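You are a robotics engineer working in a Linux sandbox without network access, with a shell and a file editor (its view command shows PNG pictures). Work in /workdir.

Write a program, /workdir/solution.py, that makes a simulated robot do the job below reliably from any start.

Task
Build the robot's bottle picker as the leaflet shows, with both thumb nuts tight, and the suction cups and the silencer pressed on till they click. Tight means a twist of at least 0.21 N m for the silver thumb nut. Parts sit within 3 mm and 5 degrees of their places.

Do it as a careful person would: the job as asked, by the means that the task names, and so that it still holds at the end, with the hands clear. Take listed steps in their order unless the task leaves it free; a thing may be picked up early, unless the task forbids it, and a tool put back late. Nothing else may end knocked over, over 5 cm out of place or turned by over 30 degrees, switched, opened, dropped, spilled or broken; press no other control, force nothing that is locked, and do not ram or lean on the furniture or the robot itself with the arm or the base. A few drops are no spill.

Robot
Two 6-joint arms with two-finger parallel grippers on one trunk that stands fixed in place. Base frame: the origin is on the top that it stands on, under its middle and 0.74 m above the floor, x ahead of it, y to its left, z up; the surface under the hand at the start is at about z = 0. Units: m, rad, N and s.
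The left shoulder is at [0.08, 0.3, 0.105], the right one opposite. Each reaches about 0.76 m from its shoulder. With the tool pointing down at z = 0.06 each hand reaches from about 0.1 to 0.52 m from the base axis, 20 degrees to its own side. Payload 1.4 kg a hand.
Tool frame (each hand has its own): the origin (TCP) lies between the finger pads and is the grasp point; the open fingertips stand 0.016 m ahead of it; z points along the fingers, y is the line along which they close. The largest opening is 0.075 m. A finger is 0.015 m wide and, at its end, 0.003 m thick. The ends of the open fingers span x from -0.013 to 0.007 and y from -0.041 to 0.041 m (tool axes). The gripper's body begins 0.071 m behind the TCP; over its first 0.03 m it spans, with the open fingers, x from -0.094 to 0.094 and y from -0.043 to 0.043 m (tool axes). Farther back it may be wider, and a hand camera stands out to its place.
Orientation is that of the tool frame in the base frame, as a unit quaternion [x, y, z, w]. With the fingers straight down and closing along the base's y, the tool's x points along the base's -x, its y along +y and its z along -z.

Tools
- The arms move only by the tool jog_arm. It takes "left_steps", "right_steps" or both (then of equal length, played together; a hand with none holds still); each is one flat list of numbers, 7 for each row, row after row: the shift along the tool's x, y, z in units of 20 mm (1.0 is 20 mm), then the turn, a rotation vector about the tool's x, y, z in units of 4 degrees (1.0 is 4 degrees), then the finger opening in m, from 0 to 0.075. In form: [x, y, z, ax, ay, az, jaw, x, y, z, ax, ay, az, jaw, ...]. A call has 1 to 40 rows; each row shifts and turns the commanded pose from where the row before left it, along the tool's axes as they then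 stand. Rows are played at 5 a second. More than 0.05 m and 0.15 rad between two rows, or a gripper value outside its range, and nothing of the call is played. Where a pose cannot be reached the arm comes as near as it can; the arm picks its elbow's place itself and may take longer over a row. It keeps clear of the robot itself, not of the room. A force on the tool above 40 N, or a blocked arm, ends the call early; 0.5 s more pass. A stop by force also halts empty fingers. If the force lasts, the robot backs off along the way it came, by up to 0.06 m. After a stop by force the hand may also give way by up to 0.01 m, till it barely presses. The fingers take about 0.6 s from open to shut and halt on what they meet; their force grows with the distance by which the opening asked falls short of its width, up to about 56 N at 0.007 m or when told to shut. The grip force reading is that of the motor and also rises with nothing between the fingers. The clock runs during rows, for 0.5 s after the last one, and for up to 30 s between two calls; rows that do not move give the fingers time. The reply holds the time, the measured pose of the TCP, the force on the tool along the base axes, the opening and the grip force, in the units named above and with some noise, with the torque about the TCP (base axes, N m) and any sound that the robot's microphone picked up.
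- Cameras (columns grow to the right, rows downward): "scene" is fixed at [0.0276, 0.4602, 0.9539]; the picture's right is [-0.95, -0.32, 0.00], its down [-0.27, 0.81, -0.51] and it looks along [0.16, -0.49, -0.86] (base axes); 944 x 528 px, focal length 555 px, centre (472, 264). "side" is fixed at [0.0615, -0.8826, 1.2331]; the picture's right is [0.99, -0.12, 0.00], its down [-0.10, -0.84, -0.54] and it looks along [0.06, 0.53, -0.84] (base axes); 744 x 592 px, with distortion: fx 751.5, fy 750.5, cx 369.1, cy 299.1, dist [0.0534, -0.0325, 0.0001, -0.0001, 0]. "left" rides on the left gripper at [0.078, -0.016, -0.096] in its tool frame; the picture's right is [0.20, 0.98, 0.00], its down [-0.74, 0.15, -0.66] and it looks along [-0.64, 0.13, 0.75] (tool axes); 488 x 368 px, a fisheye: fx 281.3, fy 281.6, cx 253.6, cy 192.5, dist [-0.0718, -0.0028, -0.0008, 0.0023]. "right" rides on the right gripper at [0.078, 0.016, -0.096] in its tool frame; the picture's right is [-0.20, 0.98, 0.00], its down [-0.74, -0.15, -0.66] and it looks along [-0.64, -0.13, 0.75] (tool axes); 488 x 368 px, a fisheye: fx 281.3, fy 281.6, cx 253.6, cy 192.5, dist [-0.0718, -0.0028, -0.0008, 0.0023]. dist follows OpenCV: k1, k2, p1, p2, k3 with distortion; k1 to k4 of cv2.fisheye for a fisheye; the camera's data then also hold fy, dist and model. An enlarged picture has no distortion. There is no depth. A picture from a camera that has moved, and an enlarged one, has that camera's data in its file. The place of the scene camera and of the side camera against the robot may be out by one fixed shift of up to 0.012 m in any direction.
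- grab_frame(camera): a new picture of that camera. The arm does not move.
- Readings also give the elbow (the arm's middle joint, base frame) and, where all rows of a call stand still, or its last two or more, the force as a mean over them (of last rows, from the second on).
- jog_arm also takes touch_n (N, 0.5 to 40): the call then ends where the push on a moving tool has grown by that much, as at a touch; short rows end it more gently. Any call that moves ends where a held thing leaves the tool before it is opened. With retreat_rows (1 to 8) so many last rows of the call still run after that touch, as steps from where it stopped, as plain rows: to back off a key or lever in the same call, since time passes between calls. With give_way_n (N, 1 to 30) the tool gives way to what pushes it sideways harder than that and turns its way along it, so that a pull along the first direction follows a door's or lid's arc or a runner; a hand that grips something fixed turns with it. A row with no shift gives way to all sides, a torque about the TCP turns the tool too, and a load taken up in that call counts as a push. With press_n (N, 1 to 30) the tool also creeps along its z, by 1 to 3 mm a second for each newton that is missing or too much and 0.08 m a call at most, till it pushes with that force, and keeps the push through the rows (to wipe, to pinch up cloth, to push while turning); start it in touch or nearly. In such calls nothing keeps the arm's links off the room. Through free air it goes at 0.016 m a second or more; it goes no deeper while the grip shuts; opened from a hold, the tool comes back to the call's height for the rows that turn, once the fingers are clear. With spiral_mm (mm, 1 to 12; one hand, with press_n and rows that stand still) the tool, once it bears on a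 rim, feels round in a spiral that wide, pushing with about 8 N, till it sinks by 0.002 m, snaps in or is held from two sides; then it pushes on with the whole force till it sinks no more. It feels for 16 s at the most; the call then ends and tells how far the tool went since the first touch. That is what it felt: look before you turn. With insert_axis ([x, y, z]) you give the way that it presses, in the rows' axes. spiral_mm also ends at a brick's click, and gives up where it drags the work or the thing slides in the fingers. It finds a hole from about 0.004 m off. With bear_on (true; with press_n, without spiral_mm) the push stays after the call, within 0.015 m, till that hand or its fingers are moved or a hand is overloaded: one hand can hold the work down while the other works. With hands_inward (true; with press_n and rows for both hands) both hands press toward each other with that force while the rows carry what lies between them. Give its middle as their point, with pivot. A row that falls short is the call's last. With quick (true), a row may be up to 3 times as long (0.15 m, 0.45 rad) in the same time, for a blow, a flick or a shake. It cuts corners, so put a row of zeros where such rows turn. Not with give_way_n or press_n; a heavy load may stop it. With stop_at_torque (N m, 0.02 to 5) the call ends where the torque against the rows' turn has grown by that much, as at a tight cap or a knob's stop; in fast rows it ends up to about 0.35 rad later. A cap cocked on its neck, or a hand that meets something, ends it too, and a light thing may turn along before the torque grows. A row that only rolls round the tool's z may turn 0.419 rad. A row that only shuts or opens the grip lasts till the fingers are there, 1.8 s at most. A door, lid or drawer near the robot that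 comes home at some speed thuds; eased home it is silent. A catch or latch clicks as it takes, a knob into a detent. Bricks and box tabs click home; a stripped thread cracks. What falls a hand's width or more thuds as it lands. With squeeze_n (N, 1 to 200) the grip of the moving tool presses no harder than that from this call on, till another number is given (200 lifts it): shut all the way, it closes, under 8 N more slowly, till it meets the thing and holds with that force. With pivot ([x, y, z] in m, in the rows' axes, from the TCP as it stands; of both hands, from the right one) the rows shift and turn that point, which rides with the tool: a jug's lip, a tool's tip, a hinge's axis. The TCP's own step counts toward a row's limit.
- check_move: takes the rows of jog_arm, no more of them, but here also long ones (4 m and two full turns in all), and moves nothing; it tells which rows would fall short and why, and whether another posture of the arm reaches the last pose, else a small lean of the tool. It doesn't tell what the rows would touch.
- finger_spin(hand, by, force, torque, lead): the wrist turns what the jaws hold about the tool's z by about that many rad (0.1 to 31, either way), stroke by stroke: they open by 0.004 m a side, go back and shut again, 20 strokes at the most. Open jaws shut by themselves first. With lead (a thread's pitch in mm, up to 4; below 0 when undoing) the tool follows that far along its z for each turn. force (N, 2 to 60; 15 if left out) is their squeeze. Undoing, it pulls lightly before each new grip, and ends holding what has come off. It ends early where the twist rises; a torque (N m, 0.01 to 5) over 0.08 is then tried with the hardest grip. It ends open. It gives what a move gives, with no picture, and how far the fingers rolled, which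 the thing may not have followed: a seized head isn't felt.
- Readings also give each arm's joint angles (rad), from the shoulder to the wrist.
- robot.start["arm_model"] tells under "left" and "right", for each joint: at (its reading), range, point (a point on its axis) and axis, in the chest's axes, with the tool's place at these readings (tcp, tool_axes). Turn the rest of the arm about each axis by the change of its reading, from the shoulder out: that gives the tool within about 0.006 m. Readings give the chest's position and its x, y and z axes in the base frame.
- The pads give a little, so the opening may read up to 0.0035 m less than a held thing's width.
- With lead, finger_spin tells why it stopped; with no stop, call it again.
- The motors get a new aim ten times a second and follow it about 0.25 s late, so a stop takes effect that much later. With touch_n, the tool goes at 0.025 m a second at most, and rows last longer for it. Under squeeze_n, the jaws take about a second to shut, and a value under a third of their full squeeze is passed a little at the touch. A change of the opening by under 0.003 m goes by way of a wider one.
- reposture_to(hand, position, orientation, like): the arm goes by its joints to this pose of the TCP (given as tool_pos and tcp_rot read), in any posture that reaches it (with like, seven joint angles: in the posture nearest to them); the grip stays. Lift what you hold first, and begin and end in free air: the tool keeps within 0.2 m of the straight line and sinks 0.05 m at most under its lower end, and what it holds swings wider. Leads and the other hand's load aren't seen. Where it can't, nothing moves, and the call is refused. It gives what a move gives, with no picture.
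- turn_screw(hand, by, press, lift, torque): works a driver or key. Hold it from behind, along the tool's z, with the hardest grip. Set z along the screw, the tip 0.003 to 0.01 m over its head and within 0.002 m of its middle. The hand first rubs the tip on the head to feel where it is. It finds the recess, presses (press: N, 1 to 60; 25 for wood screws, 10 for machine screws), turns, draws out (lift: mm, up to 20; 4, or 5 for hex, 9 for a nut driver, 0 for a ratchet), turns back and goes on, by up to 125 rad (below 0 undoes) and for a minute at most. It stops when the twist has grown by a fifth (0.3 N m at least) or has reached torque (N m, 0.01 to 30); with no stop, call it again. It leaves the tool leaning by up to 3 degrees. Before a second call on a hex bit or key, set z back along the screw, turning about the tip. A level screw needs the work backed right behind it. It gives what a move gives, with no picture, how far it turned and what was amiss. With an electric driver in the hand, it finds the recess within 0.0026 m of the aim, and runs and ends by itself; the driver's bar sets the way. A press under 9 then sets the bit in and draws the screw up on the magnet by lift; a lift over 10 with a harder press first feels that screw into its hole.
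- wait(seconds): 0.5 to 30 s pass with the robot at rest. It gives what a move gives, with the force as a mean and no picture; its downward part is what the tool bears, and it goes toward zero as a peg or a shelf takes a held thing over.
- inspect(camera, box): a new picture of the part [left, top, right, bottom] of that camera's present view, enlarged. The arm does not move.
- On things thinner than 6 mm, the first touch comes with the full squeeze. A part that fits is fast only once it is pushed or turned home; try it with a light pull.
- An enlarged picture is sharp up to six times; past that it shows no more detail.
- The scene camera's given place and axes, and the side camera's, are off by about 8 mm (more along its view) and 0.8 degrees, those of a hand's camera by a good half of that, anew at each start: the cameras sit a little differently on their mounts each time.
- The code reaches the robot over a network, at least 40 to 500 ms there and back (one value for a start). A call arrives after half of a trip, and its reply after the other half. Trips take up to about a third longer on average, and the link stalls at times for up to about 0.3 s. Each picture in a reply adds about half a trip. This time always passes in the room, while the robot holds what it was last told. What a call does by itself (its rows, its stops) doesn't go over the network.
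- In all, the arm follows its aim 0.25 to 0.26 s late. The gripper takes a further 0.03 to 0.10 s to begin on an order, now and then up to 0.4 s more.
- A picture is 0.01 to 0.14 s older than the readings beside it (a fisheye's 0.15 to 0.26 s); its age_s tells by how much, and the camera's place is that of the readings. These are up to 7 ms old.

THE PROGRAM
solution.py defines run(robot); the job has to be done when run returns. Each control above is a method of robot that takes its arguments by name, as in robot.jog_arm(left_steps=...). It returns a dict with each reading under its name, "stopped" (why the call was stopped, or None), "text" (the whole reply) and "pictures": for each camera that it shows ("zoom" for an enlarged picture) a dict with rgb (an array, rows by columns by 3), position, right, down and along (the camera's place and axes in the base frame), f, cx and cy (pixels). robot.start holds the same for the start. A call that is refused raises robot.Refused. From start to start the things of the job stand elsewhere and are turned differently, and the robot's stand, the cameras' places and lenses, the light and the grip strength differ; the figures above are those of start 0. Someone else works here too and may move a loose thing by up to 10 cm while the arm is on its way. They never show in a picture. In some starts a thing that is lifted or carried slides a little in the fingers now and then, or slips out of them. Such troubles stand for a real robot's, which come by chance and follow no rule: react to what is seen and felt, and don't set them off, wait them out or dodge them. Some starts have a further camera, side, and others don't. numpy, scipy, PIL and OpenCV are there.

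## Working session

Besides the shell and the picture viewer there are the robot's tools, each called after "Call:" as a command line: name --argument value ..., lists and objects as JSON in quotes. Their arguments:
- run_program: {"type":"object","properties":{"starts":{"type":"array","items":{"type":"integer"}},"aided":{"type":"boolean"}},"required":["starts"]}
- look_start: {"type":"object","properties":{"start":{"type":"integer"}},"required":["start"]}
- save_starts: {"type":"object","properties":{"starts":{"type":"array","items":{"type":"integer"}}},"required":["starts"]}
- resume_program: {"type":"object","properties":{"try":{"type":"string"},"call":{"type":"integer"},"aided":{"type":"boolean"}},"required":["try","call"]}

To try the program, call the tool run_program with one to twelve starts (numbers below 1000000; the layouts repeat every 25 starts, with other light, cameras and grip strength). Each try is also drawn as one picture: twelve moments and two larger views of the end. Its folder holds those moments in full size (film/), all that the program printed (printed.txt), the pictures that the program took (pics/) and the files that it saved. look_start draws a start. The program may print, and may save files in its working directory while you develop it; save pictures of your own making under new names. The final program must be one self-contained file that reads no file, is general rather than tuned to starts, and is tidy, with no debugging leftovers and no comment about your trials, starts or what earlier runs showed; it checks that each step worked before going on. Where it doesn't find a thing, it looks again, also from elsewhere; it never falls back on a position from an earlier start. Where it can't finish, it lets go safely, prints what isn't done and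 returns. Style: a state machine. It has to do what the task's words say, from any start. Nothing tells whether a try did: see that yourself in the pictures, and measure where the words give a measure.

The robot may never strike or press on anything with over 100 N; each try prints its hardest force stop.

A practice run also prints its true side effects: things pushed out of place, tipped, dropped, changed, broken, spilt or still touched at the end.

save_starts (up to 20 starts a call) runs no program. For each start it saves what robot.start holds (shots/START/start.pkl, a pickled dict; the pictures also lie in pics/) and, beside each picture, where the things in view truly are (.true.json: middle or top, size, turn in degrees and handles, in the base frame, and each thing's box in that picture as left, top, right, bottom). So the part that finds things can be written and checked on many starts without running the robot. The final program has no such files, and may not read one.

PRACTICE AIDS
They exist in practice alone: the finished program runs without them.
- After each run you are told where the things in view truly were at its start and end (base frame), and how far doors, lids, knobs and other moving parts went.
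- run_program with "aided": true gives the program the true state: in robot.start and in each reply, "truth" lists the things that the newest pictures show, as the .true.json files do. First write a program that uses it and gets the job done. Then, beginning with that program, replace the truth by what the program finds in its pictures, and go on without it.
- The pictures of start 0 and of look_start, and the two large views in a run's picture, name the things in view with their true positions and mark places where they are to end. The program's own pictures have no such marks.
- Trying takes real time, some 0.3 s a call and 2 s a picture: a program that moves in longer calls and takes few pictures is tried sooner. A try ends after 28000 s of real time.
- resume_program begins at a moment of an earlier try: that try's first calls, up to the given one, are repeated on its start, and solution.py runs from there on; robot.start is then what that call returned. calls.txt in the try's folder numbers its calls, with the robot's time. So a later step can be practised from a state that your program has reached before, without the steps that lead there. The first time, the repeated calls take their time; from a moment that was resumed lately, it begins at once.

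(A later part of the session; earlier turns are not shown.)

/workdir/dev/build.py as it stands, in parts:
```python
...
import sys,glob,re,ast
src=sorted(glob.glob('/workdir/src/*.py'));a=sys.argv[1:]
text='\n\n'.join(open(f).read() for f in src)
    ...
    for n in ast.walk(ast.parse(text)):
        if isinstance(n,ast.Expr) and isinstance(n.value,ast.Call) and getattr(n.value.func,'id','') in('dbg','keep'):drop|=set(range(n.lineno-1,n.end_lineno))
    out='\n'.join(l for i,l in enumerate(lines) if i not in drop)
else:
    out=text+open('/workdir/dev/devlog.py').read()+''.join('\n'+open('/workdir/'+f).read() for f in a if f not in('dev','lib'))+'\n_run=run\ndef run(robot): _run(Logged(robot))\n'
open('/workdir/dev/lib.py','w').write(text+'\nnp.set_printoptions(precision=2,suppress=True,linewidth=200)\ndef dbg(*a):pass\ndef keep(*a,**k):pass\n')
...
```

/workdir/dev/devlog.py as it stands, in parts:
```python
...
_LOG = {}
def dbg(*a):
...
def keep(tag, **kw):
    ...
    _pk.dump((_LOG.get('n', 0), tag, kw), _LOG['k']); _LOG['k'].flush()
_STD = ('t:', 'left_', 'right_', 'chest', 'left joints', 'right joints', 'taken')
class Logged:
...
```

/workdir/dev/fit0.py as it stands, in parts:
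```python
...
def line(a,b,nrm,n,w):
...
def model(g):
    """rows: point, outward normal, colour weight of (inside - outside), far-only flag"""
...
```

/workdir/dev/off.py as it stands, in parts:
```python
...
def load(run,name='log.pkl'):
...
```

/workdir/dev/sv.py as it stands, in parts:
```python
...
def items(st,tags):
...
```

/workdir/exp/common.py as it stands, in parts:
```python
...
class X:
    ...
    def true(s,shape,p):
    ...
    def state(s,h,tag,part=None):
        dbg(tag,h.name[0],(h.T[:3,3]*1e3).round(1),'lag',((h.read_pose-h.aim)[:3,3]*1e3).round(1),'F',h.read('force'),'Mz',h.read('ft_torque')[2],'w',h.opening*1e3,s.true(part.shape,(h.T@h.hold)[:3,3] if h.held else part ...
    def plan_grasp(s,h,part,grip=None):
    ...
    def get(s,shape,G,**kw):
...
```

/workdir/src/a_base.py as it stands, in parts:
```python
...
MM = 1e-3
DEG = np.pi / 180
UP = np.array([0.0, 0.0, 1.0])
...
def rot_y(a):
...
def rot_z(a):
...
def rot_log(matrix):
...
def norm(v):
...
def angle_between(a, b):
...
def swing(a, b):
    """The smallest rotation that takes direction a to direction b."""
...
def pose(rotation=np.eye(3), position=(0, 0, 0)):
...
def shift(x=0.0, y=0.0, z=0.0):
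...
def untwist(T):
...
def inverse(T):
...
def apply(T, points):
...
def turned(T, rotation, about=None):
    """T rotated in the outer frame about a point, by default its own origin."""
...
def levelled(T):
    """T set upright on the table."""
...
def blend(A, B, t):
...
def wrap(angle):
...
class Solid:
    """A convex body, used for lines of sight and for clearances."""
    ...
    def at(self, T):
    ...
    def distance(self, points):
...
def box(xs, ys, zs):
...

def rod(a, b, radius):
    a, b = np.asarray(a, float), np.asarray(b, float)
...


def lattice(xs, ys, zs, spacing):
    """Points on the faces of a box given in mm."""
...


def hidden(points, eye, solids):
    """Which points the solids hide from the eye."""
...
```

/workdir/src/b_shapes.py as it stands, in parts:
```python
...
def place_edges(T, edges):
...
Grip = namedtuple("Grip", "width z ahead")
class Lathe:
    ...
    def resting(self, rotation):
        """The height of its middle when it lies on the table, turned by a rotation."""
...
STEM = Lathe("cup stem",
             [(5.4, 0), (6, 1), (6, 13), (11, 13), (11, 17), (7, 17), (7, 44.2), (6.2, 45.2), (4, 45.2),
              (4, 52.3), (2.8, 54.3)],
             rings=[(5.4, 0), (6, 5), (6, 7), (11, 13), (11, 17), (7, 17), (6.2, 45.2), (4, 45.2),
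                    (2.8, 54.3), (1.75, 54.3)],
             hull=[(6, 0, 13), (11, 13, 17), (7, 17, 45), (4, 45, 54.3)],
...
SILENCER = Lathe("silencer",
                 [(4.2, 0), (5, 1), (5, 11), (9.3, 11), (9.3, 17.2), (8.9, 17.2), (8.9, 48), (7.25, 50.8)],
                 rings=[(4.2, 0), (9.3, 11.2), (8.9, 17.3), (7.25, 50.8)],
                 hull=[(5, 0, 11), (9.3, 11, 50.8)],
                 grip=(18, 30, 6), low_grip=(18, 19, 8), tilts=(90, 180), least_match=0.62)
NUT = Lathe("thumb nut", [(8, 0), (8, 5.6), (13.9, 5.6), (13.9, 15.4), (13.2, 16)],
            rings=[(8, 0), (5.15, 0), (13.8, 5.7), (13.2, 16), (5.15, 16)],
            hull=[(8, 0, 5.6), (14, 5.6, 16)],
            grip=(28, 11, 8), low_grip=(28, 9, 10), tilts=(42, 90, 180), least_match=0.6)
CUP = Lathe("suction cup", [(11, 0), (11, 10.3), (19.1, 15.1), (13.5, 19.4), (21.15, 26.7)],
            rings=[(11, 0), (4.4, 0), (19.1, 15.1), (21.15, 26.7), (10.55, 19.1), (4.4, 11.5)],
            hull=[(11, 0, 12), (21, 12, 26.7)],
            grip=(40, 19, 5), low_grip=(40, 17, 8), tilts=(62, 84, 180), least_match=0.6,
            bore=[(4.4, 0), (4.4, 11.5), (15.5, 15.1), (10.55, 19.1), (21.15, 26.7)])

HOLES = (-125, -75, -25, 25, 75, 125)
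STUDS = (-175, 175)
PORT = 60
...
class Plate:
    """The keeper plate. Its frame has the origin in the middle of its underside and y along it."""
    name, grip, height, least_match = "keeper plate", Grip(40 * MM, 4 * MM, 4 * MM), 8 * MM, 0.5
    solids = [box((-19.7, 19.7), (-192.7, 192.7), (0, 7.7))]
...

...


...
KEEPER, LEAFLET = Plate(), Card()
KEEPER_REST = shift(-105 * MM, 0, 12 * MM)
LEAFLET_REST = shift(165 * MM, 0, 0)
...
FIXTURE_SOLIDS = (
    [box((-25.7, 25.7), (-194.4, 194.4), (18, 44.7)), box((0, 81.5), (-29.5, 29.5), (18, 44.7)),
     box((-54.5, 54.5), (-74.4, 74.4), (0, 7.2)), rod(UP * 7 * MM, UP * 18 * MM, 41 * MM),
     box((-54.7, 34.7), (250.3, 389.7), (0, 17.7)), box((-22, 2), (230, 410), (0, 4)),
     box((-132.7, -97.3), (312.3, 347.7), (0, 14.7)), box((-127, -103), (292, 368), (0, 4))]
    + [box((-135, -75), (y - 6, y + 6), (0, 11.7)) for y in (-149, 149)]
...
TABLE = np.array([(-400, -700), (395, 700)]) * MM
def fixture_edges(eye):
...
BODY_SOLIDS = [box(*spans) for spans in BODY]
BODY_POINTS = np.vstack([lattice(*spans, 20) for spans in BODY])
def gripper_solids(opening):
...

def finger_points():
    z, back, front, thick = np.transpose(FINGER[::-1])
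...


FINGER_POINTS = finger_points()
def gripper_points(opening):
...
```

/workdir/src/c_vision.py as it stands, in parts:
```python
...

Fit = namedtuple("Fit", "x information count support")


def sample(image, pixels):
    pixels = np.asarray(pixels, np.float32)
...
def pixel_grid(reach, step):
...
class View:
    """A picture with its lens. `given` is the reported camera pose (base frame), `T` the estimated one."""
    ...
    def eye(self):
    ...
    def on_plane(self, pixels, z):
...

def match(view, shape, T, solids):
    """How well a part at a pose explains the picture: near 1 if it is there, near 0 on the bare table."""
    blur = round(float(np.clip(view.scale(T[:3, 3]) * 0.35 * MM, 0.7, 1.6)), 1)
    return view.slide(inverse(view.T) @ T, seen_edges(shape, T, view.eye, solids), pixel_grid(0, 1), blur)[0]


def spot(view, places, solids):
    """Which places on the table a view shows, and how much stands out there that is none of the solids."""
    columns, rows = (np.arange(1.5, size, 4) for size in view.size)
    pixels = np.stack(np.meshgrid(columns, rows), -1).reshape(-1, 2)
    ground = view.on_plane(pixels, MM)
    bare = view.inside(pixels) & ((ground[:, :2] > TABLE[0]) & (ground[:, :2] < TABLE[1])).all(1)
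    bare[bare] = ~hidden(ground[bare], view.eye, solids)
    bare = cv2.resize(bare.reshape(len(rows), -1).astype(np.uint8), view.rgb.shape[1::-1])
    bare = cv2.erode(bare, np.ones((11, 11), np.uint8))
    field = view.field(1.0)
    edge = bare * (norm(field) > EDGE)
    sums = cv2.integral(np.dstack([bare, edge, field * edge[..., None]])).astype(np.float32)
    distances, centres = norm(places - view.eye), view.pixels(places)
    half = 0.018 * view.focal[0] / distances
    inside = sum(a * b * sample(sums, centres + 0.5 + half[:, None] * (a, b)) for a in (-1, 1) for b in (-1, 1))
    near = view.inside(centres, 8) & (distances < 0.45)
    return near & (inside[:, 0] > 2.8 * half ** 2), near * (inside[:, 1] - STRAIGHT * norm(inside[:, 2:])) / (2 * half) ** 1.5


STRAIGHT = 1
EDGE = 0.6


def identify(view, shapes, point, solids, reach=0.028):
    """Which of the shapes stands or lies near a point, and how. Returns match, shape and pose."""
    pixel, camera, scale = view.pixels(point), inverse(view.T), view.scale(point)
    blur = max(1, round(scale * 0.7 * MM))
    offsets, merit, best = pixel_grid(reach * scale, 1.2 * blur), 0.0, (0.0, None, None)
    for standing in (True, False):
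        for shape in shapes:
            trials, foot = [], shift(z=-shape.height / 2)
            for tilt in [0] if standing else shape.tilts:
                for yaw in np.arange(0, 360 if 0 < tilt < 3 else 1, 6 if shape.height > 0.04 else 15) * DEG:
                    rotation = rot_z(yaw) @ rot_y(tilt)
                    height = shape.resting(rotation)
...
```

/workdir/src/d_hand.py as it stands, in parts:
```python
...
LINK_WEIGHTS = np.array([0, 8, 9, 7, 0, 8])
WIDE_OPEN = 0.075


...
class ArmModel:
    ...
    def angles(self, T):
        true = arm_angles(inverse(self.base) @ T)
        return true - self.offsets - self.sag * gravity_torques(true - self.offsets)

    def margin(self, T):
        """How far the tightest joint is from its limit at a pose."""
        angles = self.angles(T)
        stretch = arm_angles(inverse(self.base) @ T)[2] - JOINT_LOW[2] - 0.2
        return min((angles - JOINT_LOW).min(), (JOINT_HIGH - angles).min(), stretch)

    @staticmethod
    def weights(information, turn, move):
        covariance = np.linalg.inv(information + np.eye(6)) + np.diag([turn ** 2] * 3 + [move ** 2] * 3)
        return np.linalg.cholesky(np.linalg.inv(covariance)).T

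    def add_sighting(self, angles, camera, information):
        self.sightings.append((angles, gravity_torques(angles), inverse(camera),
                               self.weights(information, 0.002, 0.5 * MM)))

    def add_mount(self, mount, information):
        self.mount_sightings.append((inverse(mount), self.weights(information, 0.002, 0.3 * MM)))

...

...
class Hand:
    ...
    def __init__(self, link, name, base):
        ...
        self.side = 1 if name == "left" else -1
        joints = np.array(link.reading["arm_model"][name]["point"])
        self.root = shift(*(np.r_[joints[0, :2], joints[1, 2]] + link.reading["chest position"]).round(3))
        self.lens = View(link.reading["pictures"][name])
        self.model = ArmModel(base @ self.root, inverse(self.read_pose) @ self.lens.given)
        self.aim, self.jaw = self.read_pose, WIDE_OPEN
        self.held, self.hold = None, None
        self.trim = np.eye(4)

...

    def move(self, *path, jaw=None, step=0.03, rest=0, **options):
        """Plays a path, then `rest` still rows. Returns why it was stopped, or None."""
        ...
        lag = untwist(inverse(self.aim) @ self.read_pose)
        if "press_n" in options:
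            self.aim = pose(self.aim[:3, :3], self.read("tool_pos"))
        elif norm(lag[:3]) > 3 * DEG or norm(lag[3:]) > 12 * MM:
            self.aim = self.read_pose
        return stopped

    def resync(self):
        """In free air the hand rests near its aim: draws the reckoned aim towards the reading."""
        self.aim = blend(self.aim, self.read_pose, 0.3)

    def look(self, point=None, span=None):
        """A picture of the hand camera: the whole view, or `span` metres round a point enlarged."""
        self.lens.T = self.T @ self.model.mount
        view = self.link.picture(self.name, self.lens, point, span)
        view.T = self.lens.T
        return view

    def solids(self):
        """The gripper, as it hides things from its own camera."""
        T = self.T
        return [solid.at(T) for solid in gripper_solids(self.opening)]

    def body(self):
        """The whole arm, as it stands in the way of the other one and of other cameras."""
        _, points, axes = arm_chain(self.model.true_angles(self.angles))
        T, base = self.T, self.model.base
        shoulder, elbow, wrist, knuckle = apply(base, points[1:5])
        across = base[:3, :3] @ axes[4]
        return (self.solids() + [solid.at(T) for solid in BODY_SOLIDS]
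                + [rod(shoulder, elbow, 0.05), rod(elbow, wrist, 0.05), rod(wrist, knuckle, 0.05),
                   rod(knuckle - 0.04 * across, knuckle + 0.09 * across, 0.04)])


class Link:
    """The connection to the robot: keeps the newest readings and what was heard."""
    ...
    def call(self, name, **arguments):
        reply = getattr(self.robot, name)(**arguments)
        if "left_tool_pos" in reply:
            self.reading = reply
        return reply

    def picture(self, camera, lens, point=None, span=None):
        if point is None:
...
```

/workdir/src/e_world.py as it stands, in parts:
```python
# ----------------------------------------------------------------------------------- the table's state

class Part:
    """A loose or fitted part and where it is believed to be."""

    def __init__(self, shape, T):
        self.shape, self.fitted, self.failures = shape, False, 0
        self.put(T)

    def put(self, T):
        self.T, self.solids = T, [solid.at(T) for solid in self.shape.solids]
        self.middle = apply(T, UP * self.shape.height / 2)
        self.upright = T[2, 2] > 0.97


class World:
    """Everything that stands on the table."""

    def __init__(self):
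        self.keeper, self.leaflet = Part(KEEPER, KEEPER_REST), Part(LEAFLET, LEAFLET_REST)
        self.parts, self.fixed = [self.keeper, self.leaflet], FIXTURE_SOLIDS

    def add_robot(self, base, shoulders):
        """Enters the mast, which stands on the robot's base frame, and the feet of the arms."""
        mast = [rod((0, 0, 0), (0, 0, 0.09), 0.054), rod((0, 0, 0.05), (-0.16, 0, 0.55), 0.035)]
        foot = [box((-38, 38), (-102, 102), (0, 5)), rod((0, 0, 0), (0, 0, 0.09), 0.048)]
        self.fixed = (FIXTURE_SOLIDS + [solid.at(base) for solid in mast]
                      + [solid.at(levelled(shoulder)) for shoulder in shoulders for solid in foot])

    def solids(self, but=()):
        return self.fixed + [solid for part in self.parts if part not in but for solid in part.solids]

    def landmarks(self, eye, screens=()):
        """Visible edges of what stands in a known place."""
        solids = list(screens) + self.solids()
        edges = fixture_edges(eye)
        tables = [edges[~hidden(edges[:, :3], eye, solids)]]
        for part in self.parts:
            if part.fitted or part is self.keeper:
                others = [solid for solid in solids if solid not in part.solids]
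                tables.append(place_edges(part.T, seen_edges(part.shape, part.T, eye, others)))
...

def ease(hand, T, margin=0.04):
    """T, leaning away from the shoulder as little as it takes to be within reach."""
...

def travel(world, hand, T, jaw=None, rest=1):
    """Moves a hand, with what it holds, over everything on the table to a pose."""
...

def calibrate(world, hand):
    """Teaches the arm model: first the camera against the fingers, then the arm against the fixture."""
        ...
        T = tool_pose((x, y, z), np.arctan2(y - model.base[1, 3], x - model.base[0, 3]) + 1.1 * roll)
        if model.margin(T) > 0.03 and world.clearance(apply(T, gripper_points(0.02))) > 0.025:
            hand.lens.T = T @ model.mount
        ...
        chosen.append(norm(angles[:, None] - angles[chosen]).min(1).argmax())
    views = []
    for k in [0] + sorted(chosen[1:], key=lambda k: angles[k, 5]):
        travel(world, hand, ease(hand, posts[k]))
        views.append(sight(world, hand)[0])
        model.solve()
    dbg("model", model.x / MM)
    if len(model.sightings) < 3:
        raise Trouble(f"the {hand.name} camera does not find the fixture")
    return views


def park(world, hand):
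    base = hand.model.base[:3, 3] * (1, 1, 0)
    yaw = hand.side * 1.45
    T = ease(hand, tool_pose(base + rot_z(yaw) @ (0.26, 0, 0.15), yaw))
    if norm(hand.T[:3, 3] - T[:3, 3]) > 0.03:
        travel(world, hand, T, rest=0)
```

```bash
cd /workdir && python3 - <<'E'
import re
p='src/b_shapes.py';s=open(p).read()
s=s.replace("Grip(40 * MM, 4 * MM, 4 * MM)","Grip(40 * MM, 4 * MM, 9.5 * MM)")
s=s.replace('''HOLES = (-125''','''SMALL_PARTS = {STEM: 6, NUT: 2, SILENCER: 1, CUP: 6}

HOLES = (-125''').replace("26.7)])\n\nSMALL","26.7)])\nSMALL")
open(p,'w').write(s)

p='src/c_vision.py';s=open(p).read()
a=s.index('def match(')
s=s[:a]+'''def match(view, shape, T, solids):
    """How well a part at a pose explains the picture: near 1 if it is there, near 0 on the bare table."""
    edges = seen_edges(shape, T, view.eye, solids)
    if len(edges) < 0.3 * len(seen_edges(shape, T, view.eye, [])):
        return 0.0
    red, green, _ = sample(view.image, view.pixels(apply(T, 0.8 * edges[:, :3] + 0.1 * UP * shape.height))).T
    if (np.mean(red > 1.6 * green) > 0.5) != (shape is CUP):
        return 0.0
    blur = round(float(np.clip(view.scale(T[:3, 3]) * 0.35 * MM, 0.7, 1.6)), 1)
    return float(view.slide(inverse(view.T) @ T, edges, pixel_grid(0, 1), blur)[0])


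def spot(view, solids, least):
    """Points on the table where something stands out that is none of the solids, the plainest first."""
    columns, rows = (np.arange(1.5, size, 4) for size in view.size)
    pixels = np.stack(np.meshgrid(columns, rows), -1).reshape(-1, 2)
    ground = view.on_plane(pixels, MM)
    bare = view.inside(pixels) & ((ground[:, :2] > TABLE[0]) & (ground[:, :2] < TABLE[1])).all(1)
    bare[bare] = ~hidden(ground[bare], view.eye, solids)
    bare = cv2.resize(bare.reshape(len(rows), -1).astype(np.uint8), view.rgb.shape[1::-1])
    edge = cv2.erode(bare, np.ones((11, 11), np.uint8)) * (norm(view.field(1.0)) > 0.85)
    sums = cv2.integral(np.dstack([edge, view.field(1.0) * edge[..., None]])).astype(np.float32)
    places = table_grid(*TABLE.T, 0.008, 0.014)
    places = places[view.inside(view.pixels(places), 8) & (norm(places - view.eye) < SIGHT_RANGE)]
    if not len(places):
        return []
    centres, half = view.pixels(places) + 0.5, 0.018 * view.focal[0] / norm(places - view.eye)[:, None]
    around = sum(a * b * sample(sums, centres + half * (a, b)) for a in (-1, 1) for b in (-1, 1)) / (2 * half) ** 1.5
    curved, points = around[:, 0] - norm(around[:, 1:]), []
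    for k in peaks(curved, places, 0.04, 20):
        if curved[k] > least:
            points.append(np.average(places, 0, around[:, 0] ** 2 * (norm(places - places[k]) < 0.03)))
    return points


def identify(view, point, solids, floor=0.0, reach=0.028):
    """Which small part stands or lies near a point, on a floor, and how. Returns its shape and pose, or None."""
    pixel, camera, scale = view.pixels(point), inverse(view.T), view.scale(point)
    blur = max(1, round(scale * 0.7 * MM))
    offsets, best = pixel_grid(reach * scale, 1.2 * blur), (0.0, 0.0, None, None)
    for standing in (True, False):
        for shape in SMALL_PARTS:
            trials, foot = [], shift(z=-shape.height / 2)
            for tilt in [0] if standing else shape.tilts:
                for yaw in np.arange(0, 360 if 0 < tilt < 3 else 1, 6 if shape.height > 0.04 else 15) * DEG:
                    rotation = rot_z(yaw) @ rot_y(tilt)
                    height = floor + shape.resting(rotation)
                    T = pose(rotation, view.on_plane(pixel, height)) @ foot
                    scores = view.slide(camera @ T, seen_edges(shape, T, view.eye, [])[::2], offsets, blur)
                    trials += [(scores[k], pose(rotation, view.on_plane(pixel + offsets[k], height)) @ foot)
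                               for k in peaks(scores, offsets, 4 * blur, 3 if standing else 1)]
            for _, T in sorted(trials, key=lambda trial: -trial[0])[:5]:
                T = refine(view, shape, T, solids)
                score, middle = match(view, shape, T, solids), apply(T, UP * shape.height / 2)
                evidence = (score - (0.25 if standing else 0.3)) * len(seen_edges(shape, T, view.eye, solids)) ** 0.5
                if evidence > best[0] and all(solid.distance(middle) > 0 for solid in solids):
                    best = evidence, score, shape, T
        if best[1] > 0.65:
            break
    _, score, shape, T = best
    dbg("identify", point / MM, shape and (shape.name, round(score, 2), apply(T, UP * shape.height / 2) / MM, int(angle_between(T[:3, 2], UP) / DEG)))
    keep("part", T=view.T, P=T, shape=shape and shape.name, score=score, kind="identify")
    return (shape, T) if shape and score > shape.least_match else None


def refine(view, shape, T, solids):
    """The pose of a part at rest, from a close guess."""
    if T[2, 2] > UPRIGHT:
        return locate_part(view, shape, T, (0.02, 0.02, 1e-4, 0.02, 0.02, 0.002), solids)[0]
    for _ in range(2):
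        T = locate_part(view, shape, T, (0.12, 0.12, 0.12, 0.02, 0.02, 0.003), solids)[0]
    return T
'''
s=s.replace('''Fit = namedtuple("Fit", "x information count support")
''','''Fit = namedtuple("Fit", "x information count support")
SIGHT_RANGE = 0.42
UPRIGHT = np.cos(14 * DEG)
''')
open(p,'w').write(s)

p='src/d_hand.py';s=open(p).read()
s=s.replace('''        angles = self.angles(T)
        stretch = arm_angles(inverse(self.base) @ T)[2] - JOINT_LOW[2] - 0.2
        return min((angles - JOINT_LOW).min(), (JOINT_HIGH - angles).min(), stretch)
''','''        true = arm_angles(inverse(self.base) @ T)
        read = true - self.offsets
        return min((read - JOINT_LOW).min(), (JOINT_HIGH - read).min(), true[2] - JOINT_LOW[2] - 0.2)
''')
s=s.replace('''        self.held, self.hold = None, None
''','''        self.other, self.held, self.hold = None, None, None
''')
s=s.replace('''        if "press_n" in options:
''','''        if "left the tool" in (stopped or ""):
            self.aim = self.read_pose
        elif "press_n" in options:
''').replace('''            self.aim = self.read_pose
        return stopped
''','''            self.aim = self.read_pose
        if self.held and ("left the tool" in (stopped or "") or self.opening < EMPTY):
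            raise Trouble(f"the {self.held.shape.name} slipped out of the {self.name} hand")
        return stopped

    def miss(self, T):
        """How far the tool, or the part in it, is from where a pose puts it; height counts less."""
        points = apply(self.hold, self.held.shape.points) if self.held else np.zeros((1, 3))
        return norm((apply(self.T, points) - apply(T, points)) * (1, 1, 0.5)).max()

    def settle(self, T, tolerance, tries=4):
        """Closes in on a pose in free air, against the friction of the joints."""
        for _ in range(tries):
            if self.miss(T) > tolerance:
                self.aim = self.read_pose
                self.move(T, step=0.008, rest=2)
                dbg("settle", (self.T - T)[:3, 3] / MM, self.miss(T) / MM)

    def feel(self, T, direction=-UP, beyond=0.0, touch=6):
        """Goes to a pose, or a little beyond it, till it touches. Returns by how much it stayed short."""
        short = np.inf
        for _ in range(5):
            stopped = self.move(shift(*direction * beyond) @ T, step=0.004, rest=1, touch_n=touch)
            before, short = short, (T - self.T)[:3, 3] @ direction
            dbg("feel", (self.T - T)[:3, 3] / MM, self.read("force"))
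            if not stopped or short < 2.5 * MM or short > before - 1.5 * MM:
                break
        return short
''')
a=s.index('    def body(self)');b=s.index('class Link')
s=s[:a]+'''    def limbs(self, T):
        """Upper arm, forearm, wrist and wrist motor at a tool pose: both ends and the radius of each."""
        _, points, axes = arm_chain(arm_angles(inverse(self.model.base) @ T))
        shoulder, elbow, wrist, knuckle = apply(self.model.base, points[1:5])
        across = self.model.base[:3, :3] @ axes[4]
        return [(shoulder, elbow, 0.05), (elbow, wrist, 0.05), (wrist, knuckle, 0.045),
                (knuckle - 0.04 * across, knuckle + 0.09 * across, 0.038)]

    def body(self, T=None):
        """The whole arm, as it stands in the way of the other one."""
        T = self.T if T is None else T
        solids = [solid.at(T) for solid in gripper_solids(self.opening) + BODY_SOLIDS]
        if self.held:
            solids += [solid.at(T @ self.hold) for solid in self.held.shape.solids]
        return solids + [rod(*limb) for limb in self.limbs(T)]

    def skin(self, T, tool_points):
        """Points on the tool and on the wrist at a tool pose."""
        return np.vstack([apply(T, tool_points)] + [rims(*limb) for limb in self.limbs(T)[2:]])


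'''+s[b:]
s=s.replace('''            self.reading = reply
''','''            self.reading = reply
        self.heard += "".join(line for line in reply["text"].splitlines() if line.startswith("heard"))
''').replace('''        reply = getattr(self.robot, name)(**arguments)
''','''        try:
            reply = getattr(self.robot, name)(**arguments)
        except self.robot.Refused as refusal:
            raise Trouble(f"{name} was refused: {refusal}") from refusal
''')
s=s.replace("WIDE_OPEN = 0.075\n",'''WIDE_OPEN, EMPTY = 0.075, 0.004


class Trouble(Exception):
    """A step did not work out."""
''')
open(p,'w').write(s)

p='src/a_base.py';s=open(p).read()
a=s.index('def rod(');b=s.index('def lattice')
s=s[:a]+'''def rims(a, b, radius):
    """Points round both ends of a cylinder."""
    a, b = np.asarray(a, float), np.asarray(b, float)
    turns = np.arange(12) * np.pi / 6
    ring = radius * np.c_[np.cos(turns), np.sin(turns), 0 * turns] @ swing(UP, b - a).T
    return np.vstack([a + ring, b + ring])


def rod(a, b, radius):
    return Solid(rims(a, b, radius))


'''+s[b:]
open(p,'w').write(s)

p='src/e_world.py';s=open(p).read()
ease=s[s.index('def ease('):s.index('def travel(')]
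calib=s[s.index('def calibrate('):s.index('    views = []')]
open(p,'w').write('''# ----------------------------------------------------------------------------------- the table's state

class Part:
    """A loose, held or fitted part and where it is believed to be."""

    def __init__(self, shape, T):
        self.shape, self.state, self.failures = shape, "loose", 0
        self.put(T)

    def put(self, T):
        self.T, self.solids = T, [solid.at(T) for solid in self.shape.solids]
        self.middle = apply(T, UP * self.shape.height / 2)
        self.upright = T[2, 2] > UPRIGHT


class Site:
    """Where a part belongs, in mm. It first meets its mate `entry` above that."""

    def __init__(self, shape, x, y, z, entry):
        self.shape, self.T, self.entry, self.done = shape, shift(x * MM, y * MM, z * MM), entry * MM, False
        self.name, self.failures = f"{shape.name} at y = {y} mm", 0


class World:
    """Everything that stands on the table, and the leaflet's steps."""

    def __init__(self):
        self.keeper, self.leaflet = Part(KEEPER, KEEPER_REST), Part(LEAFLET, LEAFLET_REST)
        self.parts, self.fixed = [self.keeper, self.leaflet], FIXTURE_SOLIDS
        self.sites = ([Site(STEM, 0, y, 32, 13) for y in HOLES] + [Site(KEEPER, 0, 0, 49, 37.3)]
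                      + [Site(NUT, 0, y, 57, 8.5) for y in STUDS] + [Site(SILENCER, PORT, 0, 34.3, 10.7)]
                      + [Site(CUP, 0, y, 77.3, 9) for y in HOLES])

    def add_robot(self, base, shoulders):
        """Enters the mast, which stands on the robot's base frame, and the feet of the arms."""
        mast = [rod((0, 0, 0), (0, 0, 0.09), 0.054), rod((0, 0, 0.05), (-0.16, 0, 0.55), 0.035)]
        foot = [box((-38, 38), (-102, 102), (0, 5)), rod((0, 0, 0), (0, 0, 0.09), 0.048)]
        self.fixed = (FIXTURE_SOLIDS + [solid.at(base) for solid in mast]
                      + [solid.at(levelled(shoulder)) for shoulder in shoulders for solid in foot])

    def open_sites(self):
        """The sites of the leaflet's present step that are still empty."""
        sites = [site for site in self.sites if not site.done]
        return [site for site in sites if site.shape is sites[0].shape]

    def loose(self, shapes):
        return [part for part in self.parts if part.shape in shapes and part.state == "loose"]

    def missing(self):
        return [shape for shape, count in SMALL_PARTS.items() if sum(p.shape is shape for p in self.parts) < count]

    def enter(self, shape, T):
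        """Notes a small part that was seen; it takes the place of whatever was believed to be there."""
        part = Part(shape, T)
        for old in self.loose(SMALL_PARTS):
            if norm((old.middle - part.middle)[:2]) < 0.021:
                part.failures = old.failures
                self.parts.remove(old)
        self.parts.append(part)
        return part

    def solids(self, but=None):
        return self.fixed + [solid for part in self.parts if part is not but and part.state != "held"
                             for solid in part.solids]

    def landmarks(self, eye, screens=()):
        """Visible edges of what stands in a known place."""
        edges = fixture_edges(eye)
        tables = [edges[~hidden(edges[:, :3], eye, [*screens, *self.solids()])]]
        for part in self.parts:
            if part.state == "fitted" or part.T is KEEPER_REST:
                tables.append(place_edges(part.T, seen_edges(part.shape, part.T, eye, [*screens, *self.solids(part)])))
        return np.vstack(tables)


def clearance(points, solids):
    """The distance, up to 0.03, from points to the nearest solid."""
    apart = np.maximum([solid.low for solid in solids] - points.max(0), points.min(0) - [solid.high for solid in solids])
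    gap, bounds = 0.03, apart.max(1)
    for k in np.argsort(bounds):
        if bounds[k] < max(gap, 0):
            gap = min(gap, solids[k].distance(points).min())
    return gap


# ------------------------------------------------------------------------------------ moving and looking

'''+ease+'''def travel(world, hand, T, jaw=None, rest=2):
    """Moves a hand, with what it holds, over everything on the table to a pose."""
    hand.trim, T = np.eye(4), ease(hand, T, 0.03)
    solids, points = world.solids() + hand.other.body(), gripper_points(hand.opening)
    if hand.held:
        points = np.vstack([points, apply(hand.hold, hand.held.shape.points)])
    wide = points if jaw is None else np.vstack([points, gripper_points(jaw)[:2 * len(FINGER_POINTS)]])

    def room(leg, tool_points, floor=0.0):
        skins = [hand.skin(P, tool_points) for P in leg + [blend(a, b, 0.5) for a, b in zip(leg, leg[1:])]]
        return min(min(clearance(skin, solids), skin[:, 2].min() - floor) for skin in skins)

    start, ways = hand.goal, []
    for height in np.arange(0.09, 0.32, 0.015):
        legs = T is not None and sweep(hand, start, T, height)
        if legs:
            spare = min(room(legs[0], points) - min(room([start], points) - 3 * MM, 6 * MM),
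                        room(legs[1], wide, STEM.height) - 0.018,
                        room(legs[2], wide) - min(room([T], wide) - 3 * MM, 6 * MM))
            ways.append((spare, legs))
            if spare >= 0:
                break
    spare, legs = max(ways, key=lambda way: way[0], default=(-1, None))
    if spare < -5 * MM:
        raise Trouble(f"there is no free way for the {hand.name} hand")
    rise, onward = legs[0][1:], legs[1][len(legs[0]) == 1:] + legs[2][len(legs[2]) == 1:]
    if room([start], wide, STEM.height) < min(room([start], points), 0.01) and jaw is not None:
        stopped = hand.move(*rise) or hand.move(*onward, jaw=jaw, step=0.048, rest=rest)
    else:
        stopped = hand.move(*rise, *onward, jaw=jaw, step=0.048, rest=rest)
    if stopped or norm((hand.T - T)[:3, 3]) > 0.02:
        raise Trouble(f"the {hand.name} hand did not get through: {stopped}")
    hand.resync()


def park(world, hand):
    base = hand.model.base[:3, 3] * (1, 1, 0)
    yaw = hand.side * 1.45
    T = tool_pose(base + rot_z(yaw) @ (0.26, 0, 0.15), yaw)
    if norm((hand.T - T)[:3, 3]) > 0.04:
        travel(world, hand, T, rest=0)


def sight(world, hand, point=None, span=None):
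    """Takes a picture and, where it shows enough of the fixture, fixes the hand's place by that."""
    hand.trim, model = np.eye(4), hand.model
    view, screens = hand.look(point, span), hand.solids()
    if hand.held:
        screens += [solid.at(hand.T @ hand.hold) for solid in hand.held.shape.solids]
    guess, (turn, move) = view.T, model.doubt(hand.angles)
    fit = locate_camera(view, lambda eye: world.landmarks(eye, screens), turn + 0.003, move + MM)
    dbg("sight", hand.name, fit.count, fit.support, untwist(inverse(guess) @ view.T) / MM)
    if fit.count > 45 and fit.support > 0.6:
        model.add_sighting(hand.angles, view.T, fit.information)
        model.solve()
        hand.trim = view.T @ inverse(hand.T @ model.mount)
    else:
        view.T = guess
    keep("view", T=view.T, edges=world.landmarks(view.eye, screens))
    return view


'''+calib+'''    for k in [0] + sorted(chosen[1:], key=lambda k: angles[k, 5]):
        travel(world, hand, posts[k])
        sight(world, hand)
    dbg("model", model.x / MM)
    if len(model.sightings) < 3:
        raise Trouble(f"the {hand.name} camera does not find the fixture")


def lookouts(world, hand, places, offset):
    """Poses from which a hand can look over the table, each with the places that it sees from there."""
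    solids = world.solids() + hand.other.body()
    for bearing, out, roll in itertools.product(np.arange(-80 + offset, 131, 20) * DEG * hand.side,
                                                (0.2, 0.3, 0.38), (-1.4, 0, 1.4)):
        position = hand.model.base[:3, 3] * (1, 1, 0) + rot_z(bearing) @ (out, 0, 0.16)
        T = ease(hand, tool_pose(position, bearing + roll))
        if T is not None and clearance(hand.skin(T, gripper_points(WIDE_OPEN)), solids) > 0.025:
            lens = hand.lens
            lens.T = T @ hand.model.mount
            seen = lens.inside(lens.pixels(places), 25) & (norm(places - lens.eye) < SIGHT_RANGE - 0.03)
            seen[seen] = ~hidden(places[seen], lens.eye, solids + [FIST.at(T)])
            yield hand, T, seen


def observe(world, hand, least, dismissed):
    """Enlarges whatever stands out from the table in a hand's view, and enters the parts among it."""
    view, screens, tried = sight(world, hand), hand.solids() + hand.other.body(), []
    while world.missing():
        solids = world.solids() + screens
        points = [p for p in spot(view, solids, least) if all(norm(p - q) > 0.025 for q in tried)
                  and sum(norm(p - q) < 0.02 for q in dismissed) < 2]
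        if not points:
            break
        tried.append(points[0])
        found = identify(hand.look(points[0], 0.12), points[0], solids)
        if found:
            world.enter(*found)
        else:
            dismissed.append(points[0])


def measure_hold(hand, view):
    """Finds from the hand's own picture how the part sits in its fingers. Tells whether it was seen there."""
    shape, tool, screens = hand.held.shape, hand.T, hand.solids()

    def fitted(hold, turn, searches):
        T = tool @ hold
        for search in searches:
            T = locate_part(view, shape, T, (*turn, 0.003, 0.001, 0.003), screens, search, tool[:3, :3])[0]
        return match(view, shape, T, screens), T

    loose = (0.02, 0.1, 0.02)
    score, T = fitted(hand.hold, (0.004, 0.004, 0.02), [0.004])
    results = [(score + 0.03, T), fitted(hand.hold, loose, [0.004, 0])]
    if max(score for score, _ in results) < shape.least_match + 0.08:
        results += [fitted(shift(*slid * -tool[2, :3]) @ pose(rot_y(tilt * DEG)) @ hand.hold, loose, [0.008, 0])
                    for slid in (0, 0.007, 0.014) for tilt in (-20, -12, -5, 0, 5, 12, 20)]
    score, T = max(results, key=lambda result: result[0])
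    dbg("hold", shape.name, np.array([r[0] for r in results[:2]]), score, untwist(inverse(tool) @ T @ inverse(hand.hold)) / MM)
    keep("part", T=view.T, P=T, shape=shape.name, score=score, kind="hold")
    if score > 0.7 * shape.least_match:
        hand.hold = inverse(tool) @ T
    return score > 0.7 * shape.least_match
''')
s=open(p).read().replace("world.clearance(apply(T, gripper_points(0.02))) > 0.025","clearance(hand.skin(T, gripper_points(0.02)), world.solids()) > 0.025")
open(p,'w').write(s)
p='src/b_shapes.py';s=open(p).read()
s=s.replace('''def finger_points''','''FIST = Solid(np.vstack([solid.corners for solid in gripper_solids(0.03)]) + 0.006 * UP)


def finger_points''')
open(p,'w').write(s)
E
cat > src/f_plan.py <<'E'
# ------------------------------------------------------------------------------------------ planning
# Costs are in rough units of risk: one is about that of setting a part down and taking it up again.

Grasp = namedtuple("Grasp", "cost hand part T grip")
Route = namedtuple("Route", "cost state T aim")
ALL_ROUND = np.arange(0, 360, 15) * DEG
OPEN_TO_TAKE, OPEN_TO_LEAVE = 0.016, 0.01
STAND_OFF = 0.06


def cheapest(options):
    return min((option for option in options if option), key=lambda option: option[0], default=None)


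def rate(hand, T, opening, solids, rise, roll=0.0):
    """The cost of working at a tool pose, together with that pose; None if it is out of reach or too tight."""
    margin = min(hand.model.margin(T), hand.model.margin(shift(z=rise) @ T))
    if margin < 0.04:
        return None
    skin = hand.skin(T, gripper_points(opening))
    gap = min(clearance(skin, solids), skin[2 * len(FINGER_POINTS):, 2].min() - 4 * MM)
    if gap < 0:
        return None
    turned_by = abs(hand.model.angles(T)[5] - roll)
    return 2 * np.exp(-gap / 0.007) + 0.5 * np.exp(-margin / 0.12) + 0.06 * turned_by, T


def grasps(world, hand, part):
    """The good ways for a hand to take a part, the straightest first."""
    shape, solids = part.shape, world.solids(part)
    grip = shape.grip if part.upright or shape is KEEPER else shape.low_grip
    axis, contact = part.T[:3, 1 if shape is KEEPER else 2], apply(part.T, UP * grip.z)
    along = np.arctan2(axis[1], axis[0])
    tips = gripper_points(grip.width + OPEN_TO_TAKE)[:2 * len(FINGER_POINTS)]
    for lean in np.array([0, 15, -15, 25, -25, 35]) * DEG:
        for yaws in [ALL_ROUND] if abs(axis[2]) > UPRIGHT else [[along], [along + np.pi]]:
            options = []
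            for yaw, shallower in itertools.product(yaws, (0, 0.004)):
                T = tool_pose(contact, yaw, lean) @ shift(z=-min(grip.ahead + shallower, 0.012))
                T[2, 3] += max(0, part.floor - apply(T, tips)[:, 2].min())
                rated = rate(hand, T, grip.width + OPEN_TO_TAKE, solids, 0.025)
                options.append(rated and Grasp(rated[0] + 2.5 * abs(lean) + 300 * shallower, hand, part, T, grip))
            if any(options):
                yield cheapest(options)


def placing(world, hand, part, hold, place, rise):
    """The cost and the tool pose with which a hand best puts a part, held so, at a place."""
    solids, opening = world.solids(part), part.shape.grip.width + OPEN_TO_LEAVE
    return cheapest(rate(hand, place @ pose(rot_z(yaw)) @ inverse(hold), opening, solids, rise,
                         1.2 if part.shape is NUT else 0.0)
                    for yaw in ((0, np.pi) if part.shape is KEEPER else ALL_ROUND))


def slant(hold):
    """The angle between the fingers and the axis of the part in them."""
    return angle_between(hold[:3, 2], -UP)


def route_to_site(world, hand, part, hold):
    if slant(hold) > (6 if part.shape is NUT else 40) * DEG:
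        return None
    placings = [(placing(world, hand, part, hold, site.T, site.entry + 0.005), site) for site in world.open_sites()]
    return cheapest(Route(rated[0] + 0.5 * site.failures - hand.side * site.T[1, 3], "fit", rated[1], site)
                    for rated, site in placings if rated)


def free_spots(world, part, hands):
    """Roomy places on the table in easy reach of all the hands, the best first."""
    spots = table_grid(*(TABLE * 0.8).T, 0.02)
    stretch = np.max([abs(norm((spots - hand.model.base[:3, 3])[:, :2]) - 0.3) for hand in hands], 0)
    spots, stretch = spots[stretch < 0.17], stretch[stretch < 0.17]
    room = np.min([solid.distance(spots + z * UP) for solid in world.solids(part) for z in (0.002, 0.02)], 0)
    cost = 2 * np.exp(-(room - part.shape.radius) / 0.02) + (stretch / 0.2) ** 2
    return [shift(*spots[k]) for k in np.argsort(cost)[:25] if room[k] > part.shape.radius + 0.008]


def route_to_table(world, hand, part, hold):
    """Where to stand a part so that one of the hands can take it on to a site."""
    if slant(hold) > 45 * DEG or part.shape is KEEPER:
        return None
    for taker in (hand, hand.other):
        if any(norm((site.T - taker.model.base)[:2, 3]) < norm((site.T - taker.other.model.base)[:2, 3]) + 0.03
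               for site in world.open_sites()):
            for place in free_spots(world, part, (hand, taker)):
                rated = placing(world, hand, part, hold, place, 0.015)
                if rated and world.supposing(part, place, lambda: best_grasp(world, taker, part, route_to_site)):
                    return Route(rated[0] + 1, "set_down", rated[1], place)
    return None


def route_to_other_hand(world, giver, part, hold):
    """Where to hold a part up so that the other hand can take it by its top."""
    if part.shape is KEEPER:
        return None
    taker, shape, solids = giver.other, part.shape, world.solids(part)
    fingers = gripper_points(shape.grip.width + OPEN_TO_TAKE)
    top = UP * (shape.grip.z + shape.grip.ahead + 0.15 * shape.height)
    takes = [tool_pose(top, yaw + np.arctan2(hold[1, 1], hold[1, 0])) for yaw in ALL_ROUND]
    takes = [(clearance(apply(hold @ take, fingers), gripper_solids(shape.low_grip.width) + BODY_SOLIDS), take)
             for take in takes]
    between, options = (giver.model.base[:3, 3] + taker.model.base[:3, 3]) / 2 * (1, 1, 0), []
    for y, z, yaw, lean in itertools.product((-0.07, 0, 0.07), (0.17, 0.24), ALL_ROUND[::2], np.arange(-45, 91, 15) * DEG):
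        A = tool_pose(between + (0.19, y, z), yaw, lean)
        margin = min(giver.model.margin(A), giver.model.margin(A @ shift(z=-STAND_OFF)))
        for gap, take in takes:
            if margin > 0.1 and gap > 1.5 * MM:
                B = A @ hold @ take
                least = min(margin, taker.model.margin(B), taker.model.margin(B @ shift(z=-STAND_OFF)))
                if least > 0.1:
                    cost = 2 + 2 * np.exp(-gap / 0.007) + np.exp(-least / 0.2) + 0.3 * max(A[2, 2], B[2, 2])
                    options.append(Route(cost, "hand_over", A, take))
    for route in sorted(options, key=lambda route: route.cost):
        A, B = route.T, route.T @ hold @ route.aim
        skins = [hand.skin(T @ shift(z=-back), fingers) for hand, T in ((giver, A), (taker, B)) for back in (0, STAND_OFF)]
        if (all(clearance(skin, solids) > 0.025 and skin[:, 2].min() > STEM.height + 0.02 for skin in skins)
                and clearance(taker.skin(B, BODY_POINTS), giver.body(A)) > 0.012):
            return route
    return None


ROUTES = (route_to_site, route_to_table, route_to_other_hand)


def best_grasp(world, hand, part, route_to):
    """The best of a hand's grasps of a part after which that kind of route is open; its cost includes the route's."""
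    for grasp in sorted(grasps(world, hand, part), key=lambda grasp: grasp.cost):
        route = route_to(world, hand, part, inverse(grasp.T) @ part.T)
        if route:
            return grasp._replace(cost=grasp.cost + route.cost)
    return None


def next_grasp(world, hands, parts, busy):
    """Which of the parts to take next, and how. The hand that is busy already is favoured."""
    fewest = min(part.failures for part in parts)
    for group in ([p for p in parts if p.failures == fewest], [p for p in parts if p.failures > fewest]):
        for route_to in ROUTES:
            options = [grasp for part in group for hand in hands if (grasp := best_grasp(world, hand, part, route_to))]
            if options:
                return min(options, key=lambda g: g.cost - 0.4 * (g.hand is busy) - g.hand.side * g.part.middle[1])
    return None
E
cat > src/g_job.py <<'E'
# ----------------------------------------------------------------------------------- the state machine

CLICK_FORCE = 22
TIGHT = 0.45
THREAD_LEAD = 1.25 * MM / (2 * np.pi)
MOST_TROUBLES = 30


class Job:
    """Each state is a method that returns the name of the next state, or raises Trouble."""

    def __init__(self, robot):
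        self.link, self.world = Link(robot), World()
        self.hands, self.hand, self.overview = [], None, None
        self.grasp = self.route = self.site = None
        self.lost_at, self.searches, self.troubles = np.zeros(3), 0, 0

    def run(self):
        state = "find_fixture"
        while state:
            dbg("STATE", state, self.hand and self.hand.name, self.link.reading["t"])
            snapshot(self, state)
            try:
                state = getattr(self, state)()
            except Trouble as trouble:
                print(f"{state}: {trouble}")
                dbg("TROUBLE", trouble)
                self.troubles += 1
                state = "recover" if self.troubles < MOST_TROUBLES else "finish"

    # Getting to know the cell

    def find_fixture(self):
        world, pictures = self.world, self.link.robot.start["pictures"]
        cameras = [camera for camera in ("scene", "side") if camera in pictures]
        for attempt, camera in enumerate(cameras * 3):
            view = View(pictures[camera]) if attempt < len(cameras) else self.link.picture(camera)
            fit = find_cell(view, world.landmarks)
            if fit.count > 200 and fit.support > 0.45:
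                leaflet, fit = find_large(view, LEAFLET, LEAFLET_REST, 0.25)
                if fit.count > 70:
                    break
        else:
            print("The manifold bar or its leaflet is not to be seen.")
            return "finish"
        world.leaflet.put(leaflet)
        base = levelled(view.T @ inverse(view.given))
        self.overview = camera, view.T
        self.hands = left, right = [Hand(self.link, name, base) for name in ("left", "right")]
        left.other, right.other = right, left
        world.add_robot(base, [hand.model.base for hand in self.hands])
        return "calibrate"

    def calibrate(self):
        for hand in self.hands:
            if len(hand.model.sightings) < 5:
                self.use(hand)
                calibrate(self.world, hand)
        bases = [hand.model.tool(hand.home_angles) @ inverse(hand.home) for hand in self.hands]
        base = levelled(blend(*bases, 0.5))
        base[:2, 3] += np.mean([((b - base) @ hand.home)[:2, 3] for b, hand in zip(bases, self.hands)], 0)
        dbg("base", untwist(base) / MM)
        self.world.add_robot(base, [hand.model.base for hand in self.hands])
        return "search"

    def search(self):
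        """Looks over the table, first where a part was last known, till all parts are found."""
        world, dismissed = self.world, []
        places = table_grid(*(TABLE * 0.93).T, 0.02, 0.008)
        interest = np.exp(-norm(places - self.lost_at * (1, 1, 0)) / 0.15) + 0.02
        posts = [post for hand in self.hands for post in lookouts(world, hand, places, 7 * (self.searches % 3))]
        for _ in range(24):
            if world.missing():
                k = np.argmax([interest[seen].sum() * (2 if hand is self.hand else 1) for hand, _, seen in posts])
                hand, T, seen = posts.pop(k)
                travel(world, self.use(hand), T, jaw=0.012)
                observe(world, hand, 0.5 if self.searches else 0.8, dismissed)
                interest[seen] *= 0.1
        dbg("parts", [(p.shape.name[-4:], (p.middle / MM).astype(int).tolist()) for p in world.loose(SMALL_PARTS)])
        self.searches = self.searches + 1 if world.missing() else 0
        return "choose"

    # Deciding

    def choose(self):
        world, sites = self.world, self.world.open_sites()
        for hand in self.hands:
            if hand.held:
                self.route = next(filter(None, (route_to(world, hand, hand.held, hand.hold) for route_to in ROUTES)), None)
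                self.use(hand)
                return self.route.state if self.route else "lay_down"
        if not sites:
            return "finish"
        parts = world.loose([sites[0].shape])
        if world.missing() and not (parts and self.searches):
            return "search" if self.searches < 3 else "finish"
        self.grasp = next_grasp(world, self.hands, parts, self.hand)
        if not self.grasp:
            self.forget(*parts)
            raise Trouble(f"no hand can take the {sites[0].shape.name} as it lies")
        dbg("grasp", self.grasp.hand.name, self.grasp.cost, self.grasp.part.middle / MM, self.grasp.hand.model.angles(self.grasp.T))
        return "fetch"

    # Handling parts

    def fetch(self):
        world, (_, hand, part, T, grip) = self.world, self.grasp
        top = max(solid.high[2] for solid in part.solids)
        travel(world, self.use(hand), shift(z=top + 0.03 - T[2, 3]) @ T, jaw=grip.width + 0.03)
        seen = self.look_at(part)
        if not seen:
            self.forget(part)
            raise Trouble(f"the {part.shape.name} is not where it was")
        axis = 1 if part.shape is KEEPER else 2
        turn = swing(part.T[:3, axis] * (1, 1, 0), seen.T[:3, axis] * (1, 1, 0)) if abs(part.T[2, axis]) < UPRIGHT else np.eye(3)
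        before, after = (apply(p.T, UP * grip.z) for p in (part, seen))
        T = shift(*(after - before)) @ turned(T, turn, before)
        seen.failures += 0.25
        if (seen.shape is not part.shape or norm(after - before) > 0.012 or hand.model.margin(T) < 0.02
                or angle_between(part.T[:3, axis], seen.T[:3, axis]) > 15 * DEG):
            self.troubles += seen.failures > 1
            return "choose" if self.troubles < MOST_TROUBLES else "finish"
        hand.move(ease(hand, shift(z=top + 0.024 - T[2, 3]) @ T, 0.0), jaw=grip.width + OPEN_TO_TAKE, rest=2)
        hand.resync(1)
        short = hand.feel(T)
        if short > 4 * MM:
            seen.failures += 1
            raise Trouble(f"the fingers met something on their way down to the {part.shape.name}")
        hand.settle(T, 1.2 * MM, 1)
        self.close_on(hand, seen, seen.T, grip)
        return "choose"

    def set_down(self):
        """Stands the held part on the table, to be taken anew."""
        T = self.carry(self.route.T, self.route.aim, 0.018)
        if T is not None:
            if self.hand.feel(T, beyond=0.008, touch=4) > 5 * MM:
                raise Trouble("something is in the way on the table")
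            self.let_go(levelled(self.hand.T @ self.hand.hold))
        return "choose"

    def lay_down(self):
        """Puts the held part on a free spot of the table, however it sits in the fingers."""
        world, hand, part = self.world, self.hand, self.hand.held
        if part.shape is KEEPER:
            rated = placing(world, hand, part, hand.hold, KEEPER_REST, 0.02)
        else:
            points = np.vstack([apply(hand.hold, part.shape.points), FINGER_POINTS])
            middle = apply(hand.hold, UP * part.shape.height / 2)
            offset = shift(-middle[0], 0, -points[:, 2].max())
            rated = cheapest(rate(hand, tool_pose(place[:3, 3], yaw) @ offset, hand.opening + OPEN_TO_LEAVE, world.solids(), 0.02)
                             for place in free_spots(world, part, [hand])[:5] for yaw in ALL_ROUND)
        if not rated:
            raise Trouble(f"there is no room to put the {part.shape.name} down")
        travel(world, hand, shift(z=0.03) @ rated[1])
        hand.feel(rated[1], beyond=0.008, touch=4)
        part.failures += 1
        self.let_go(hand.T @ hand.hold)
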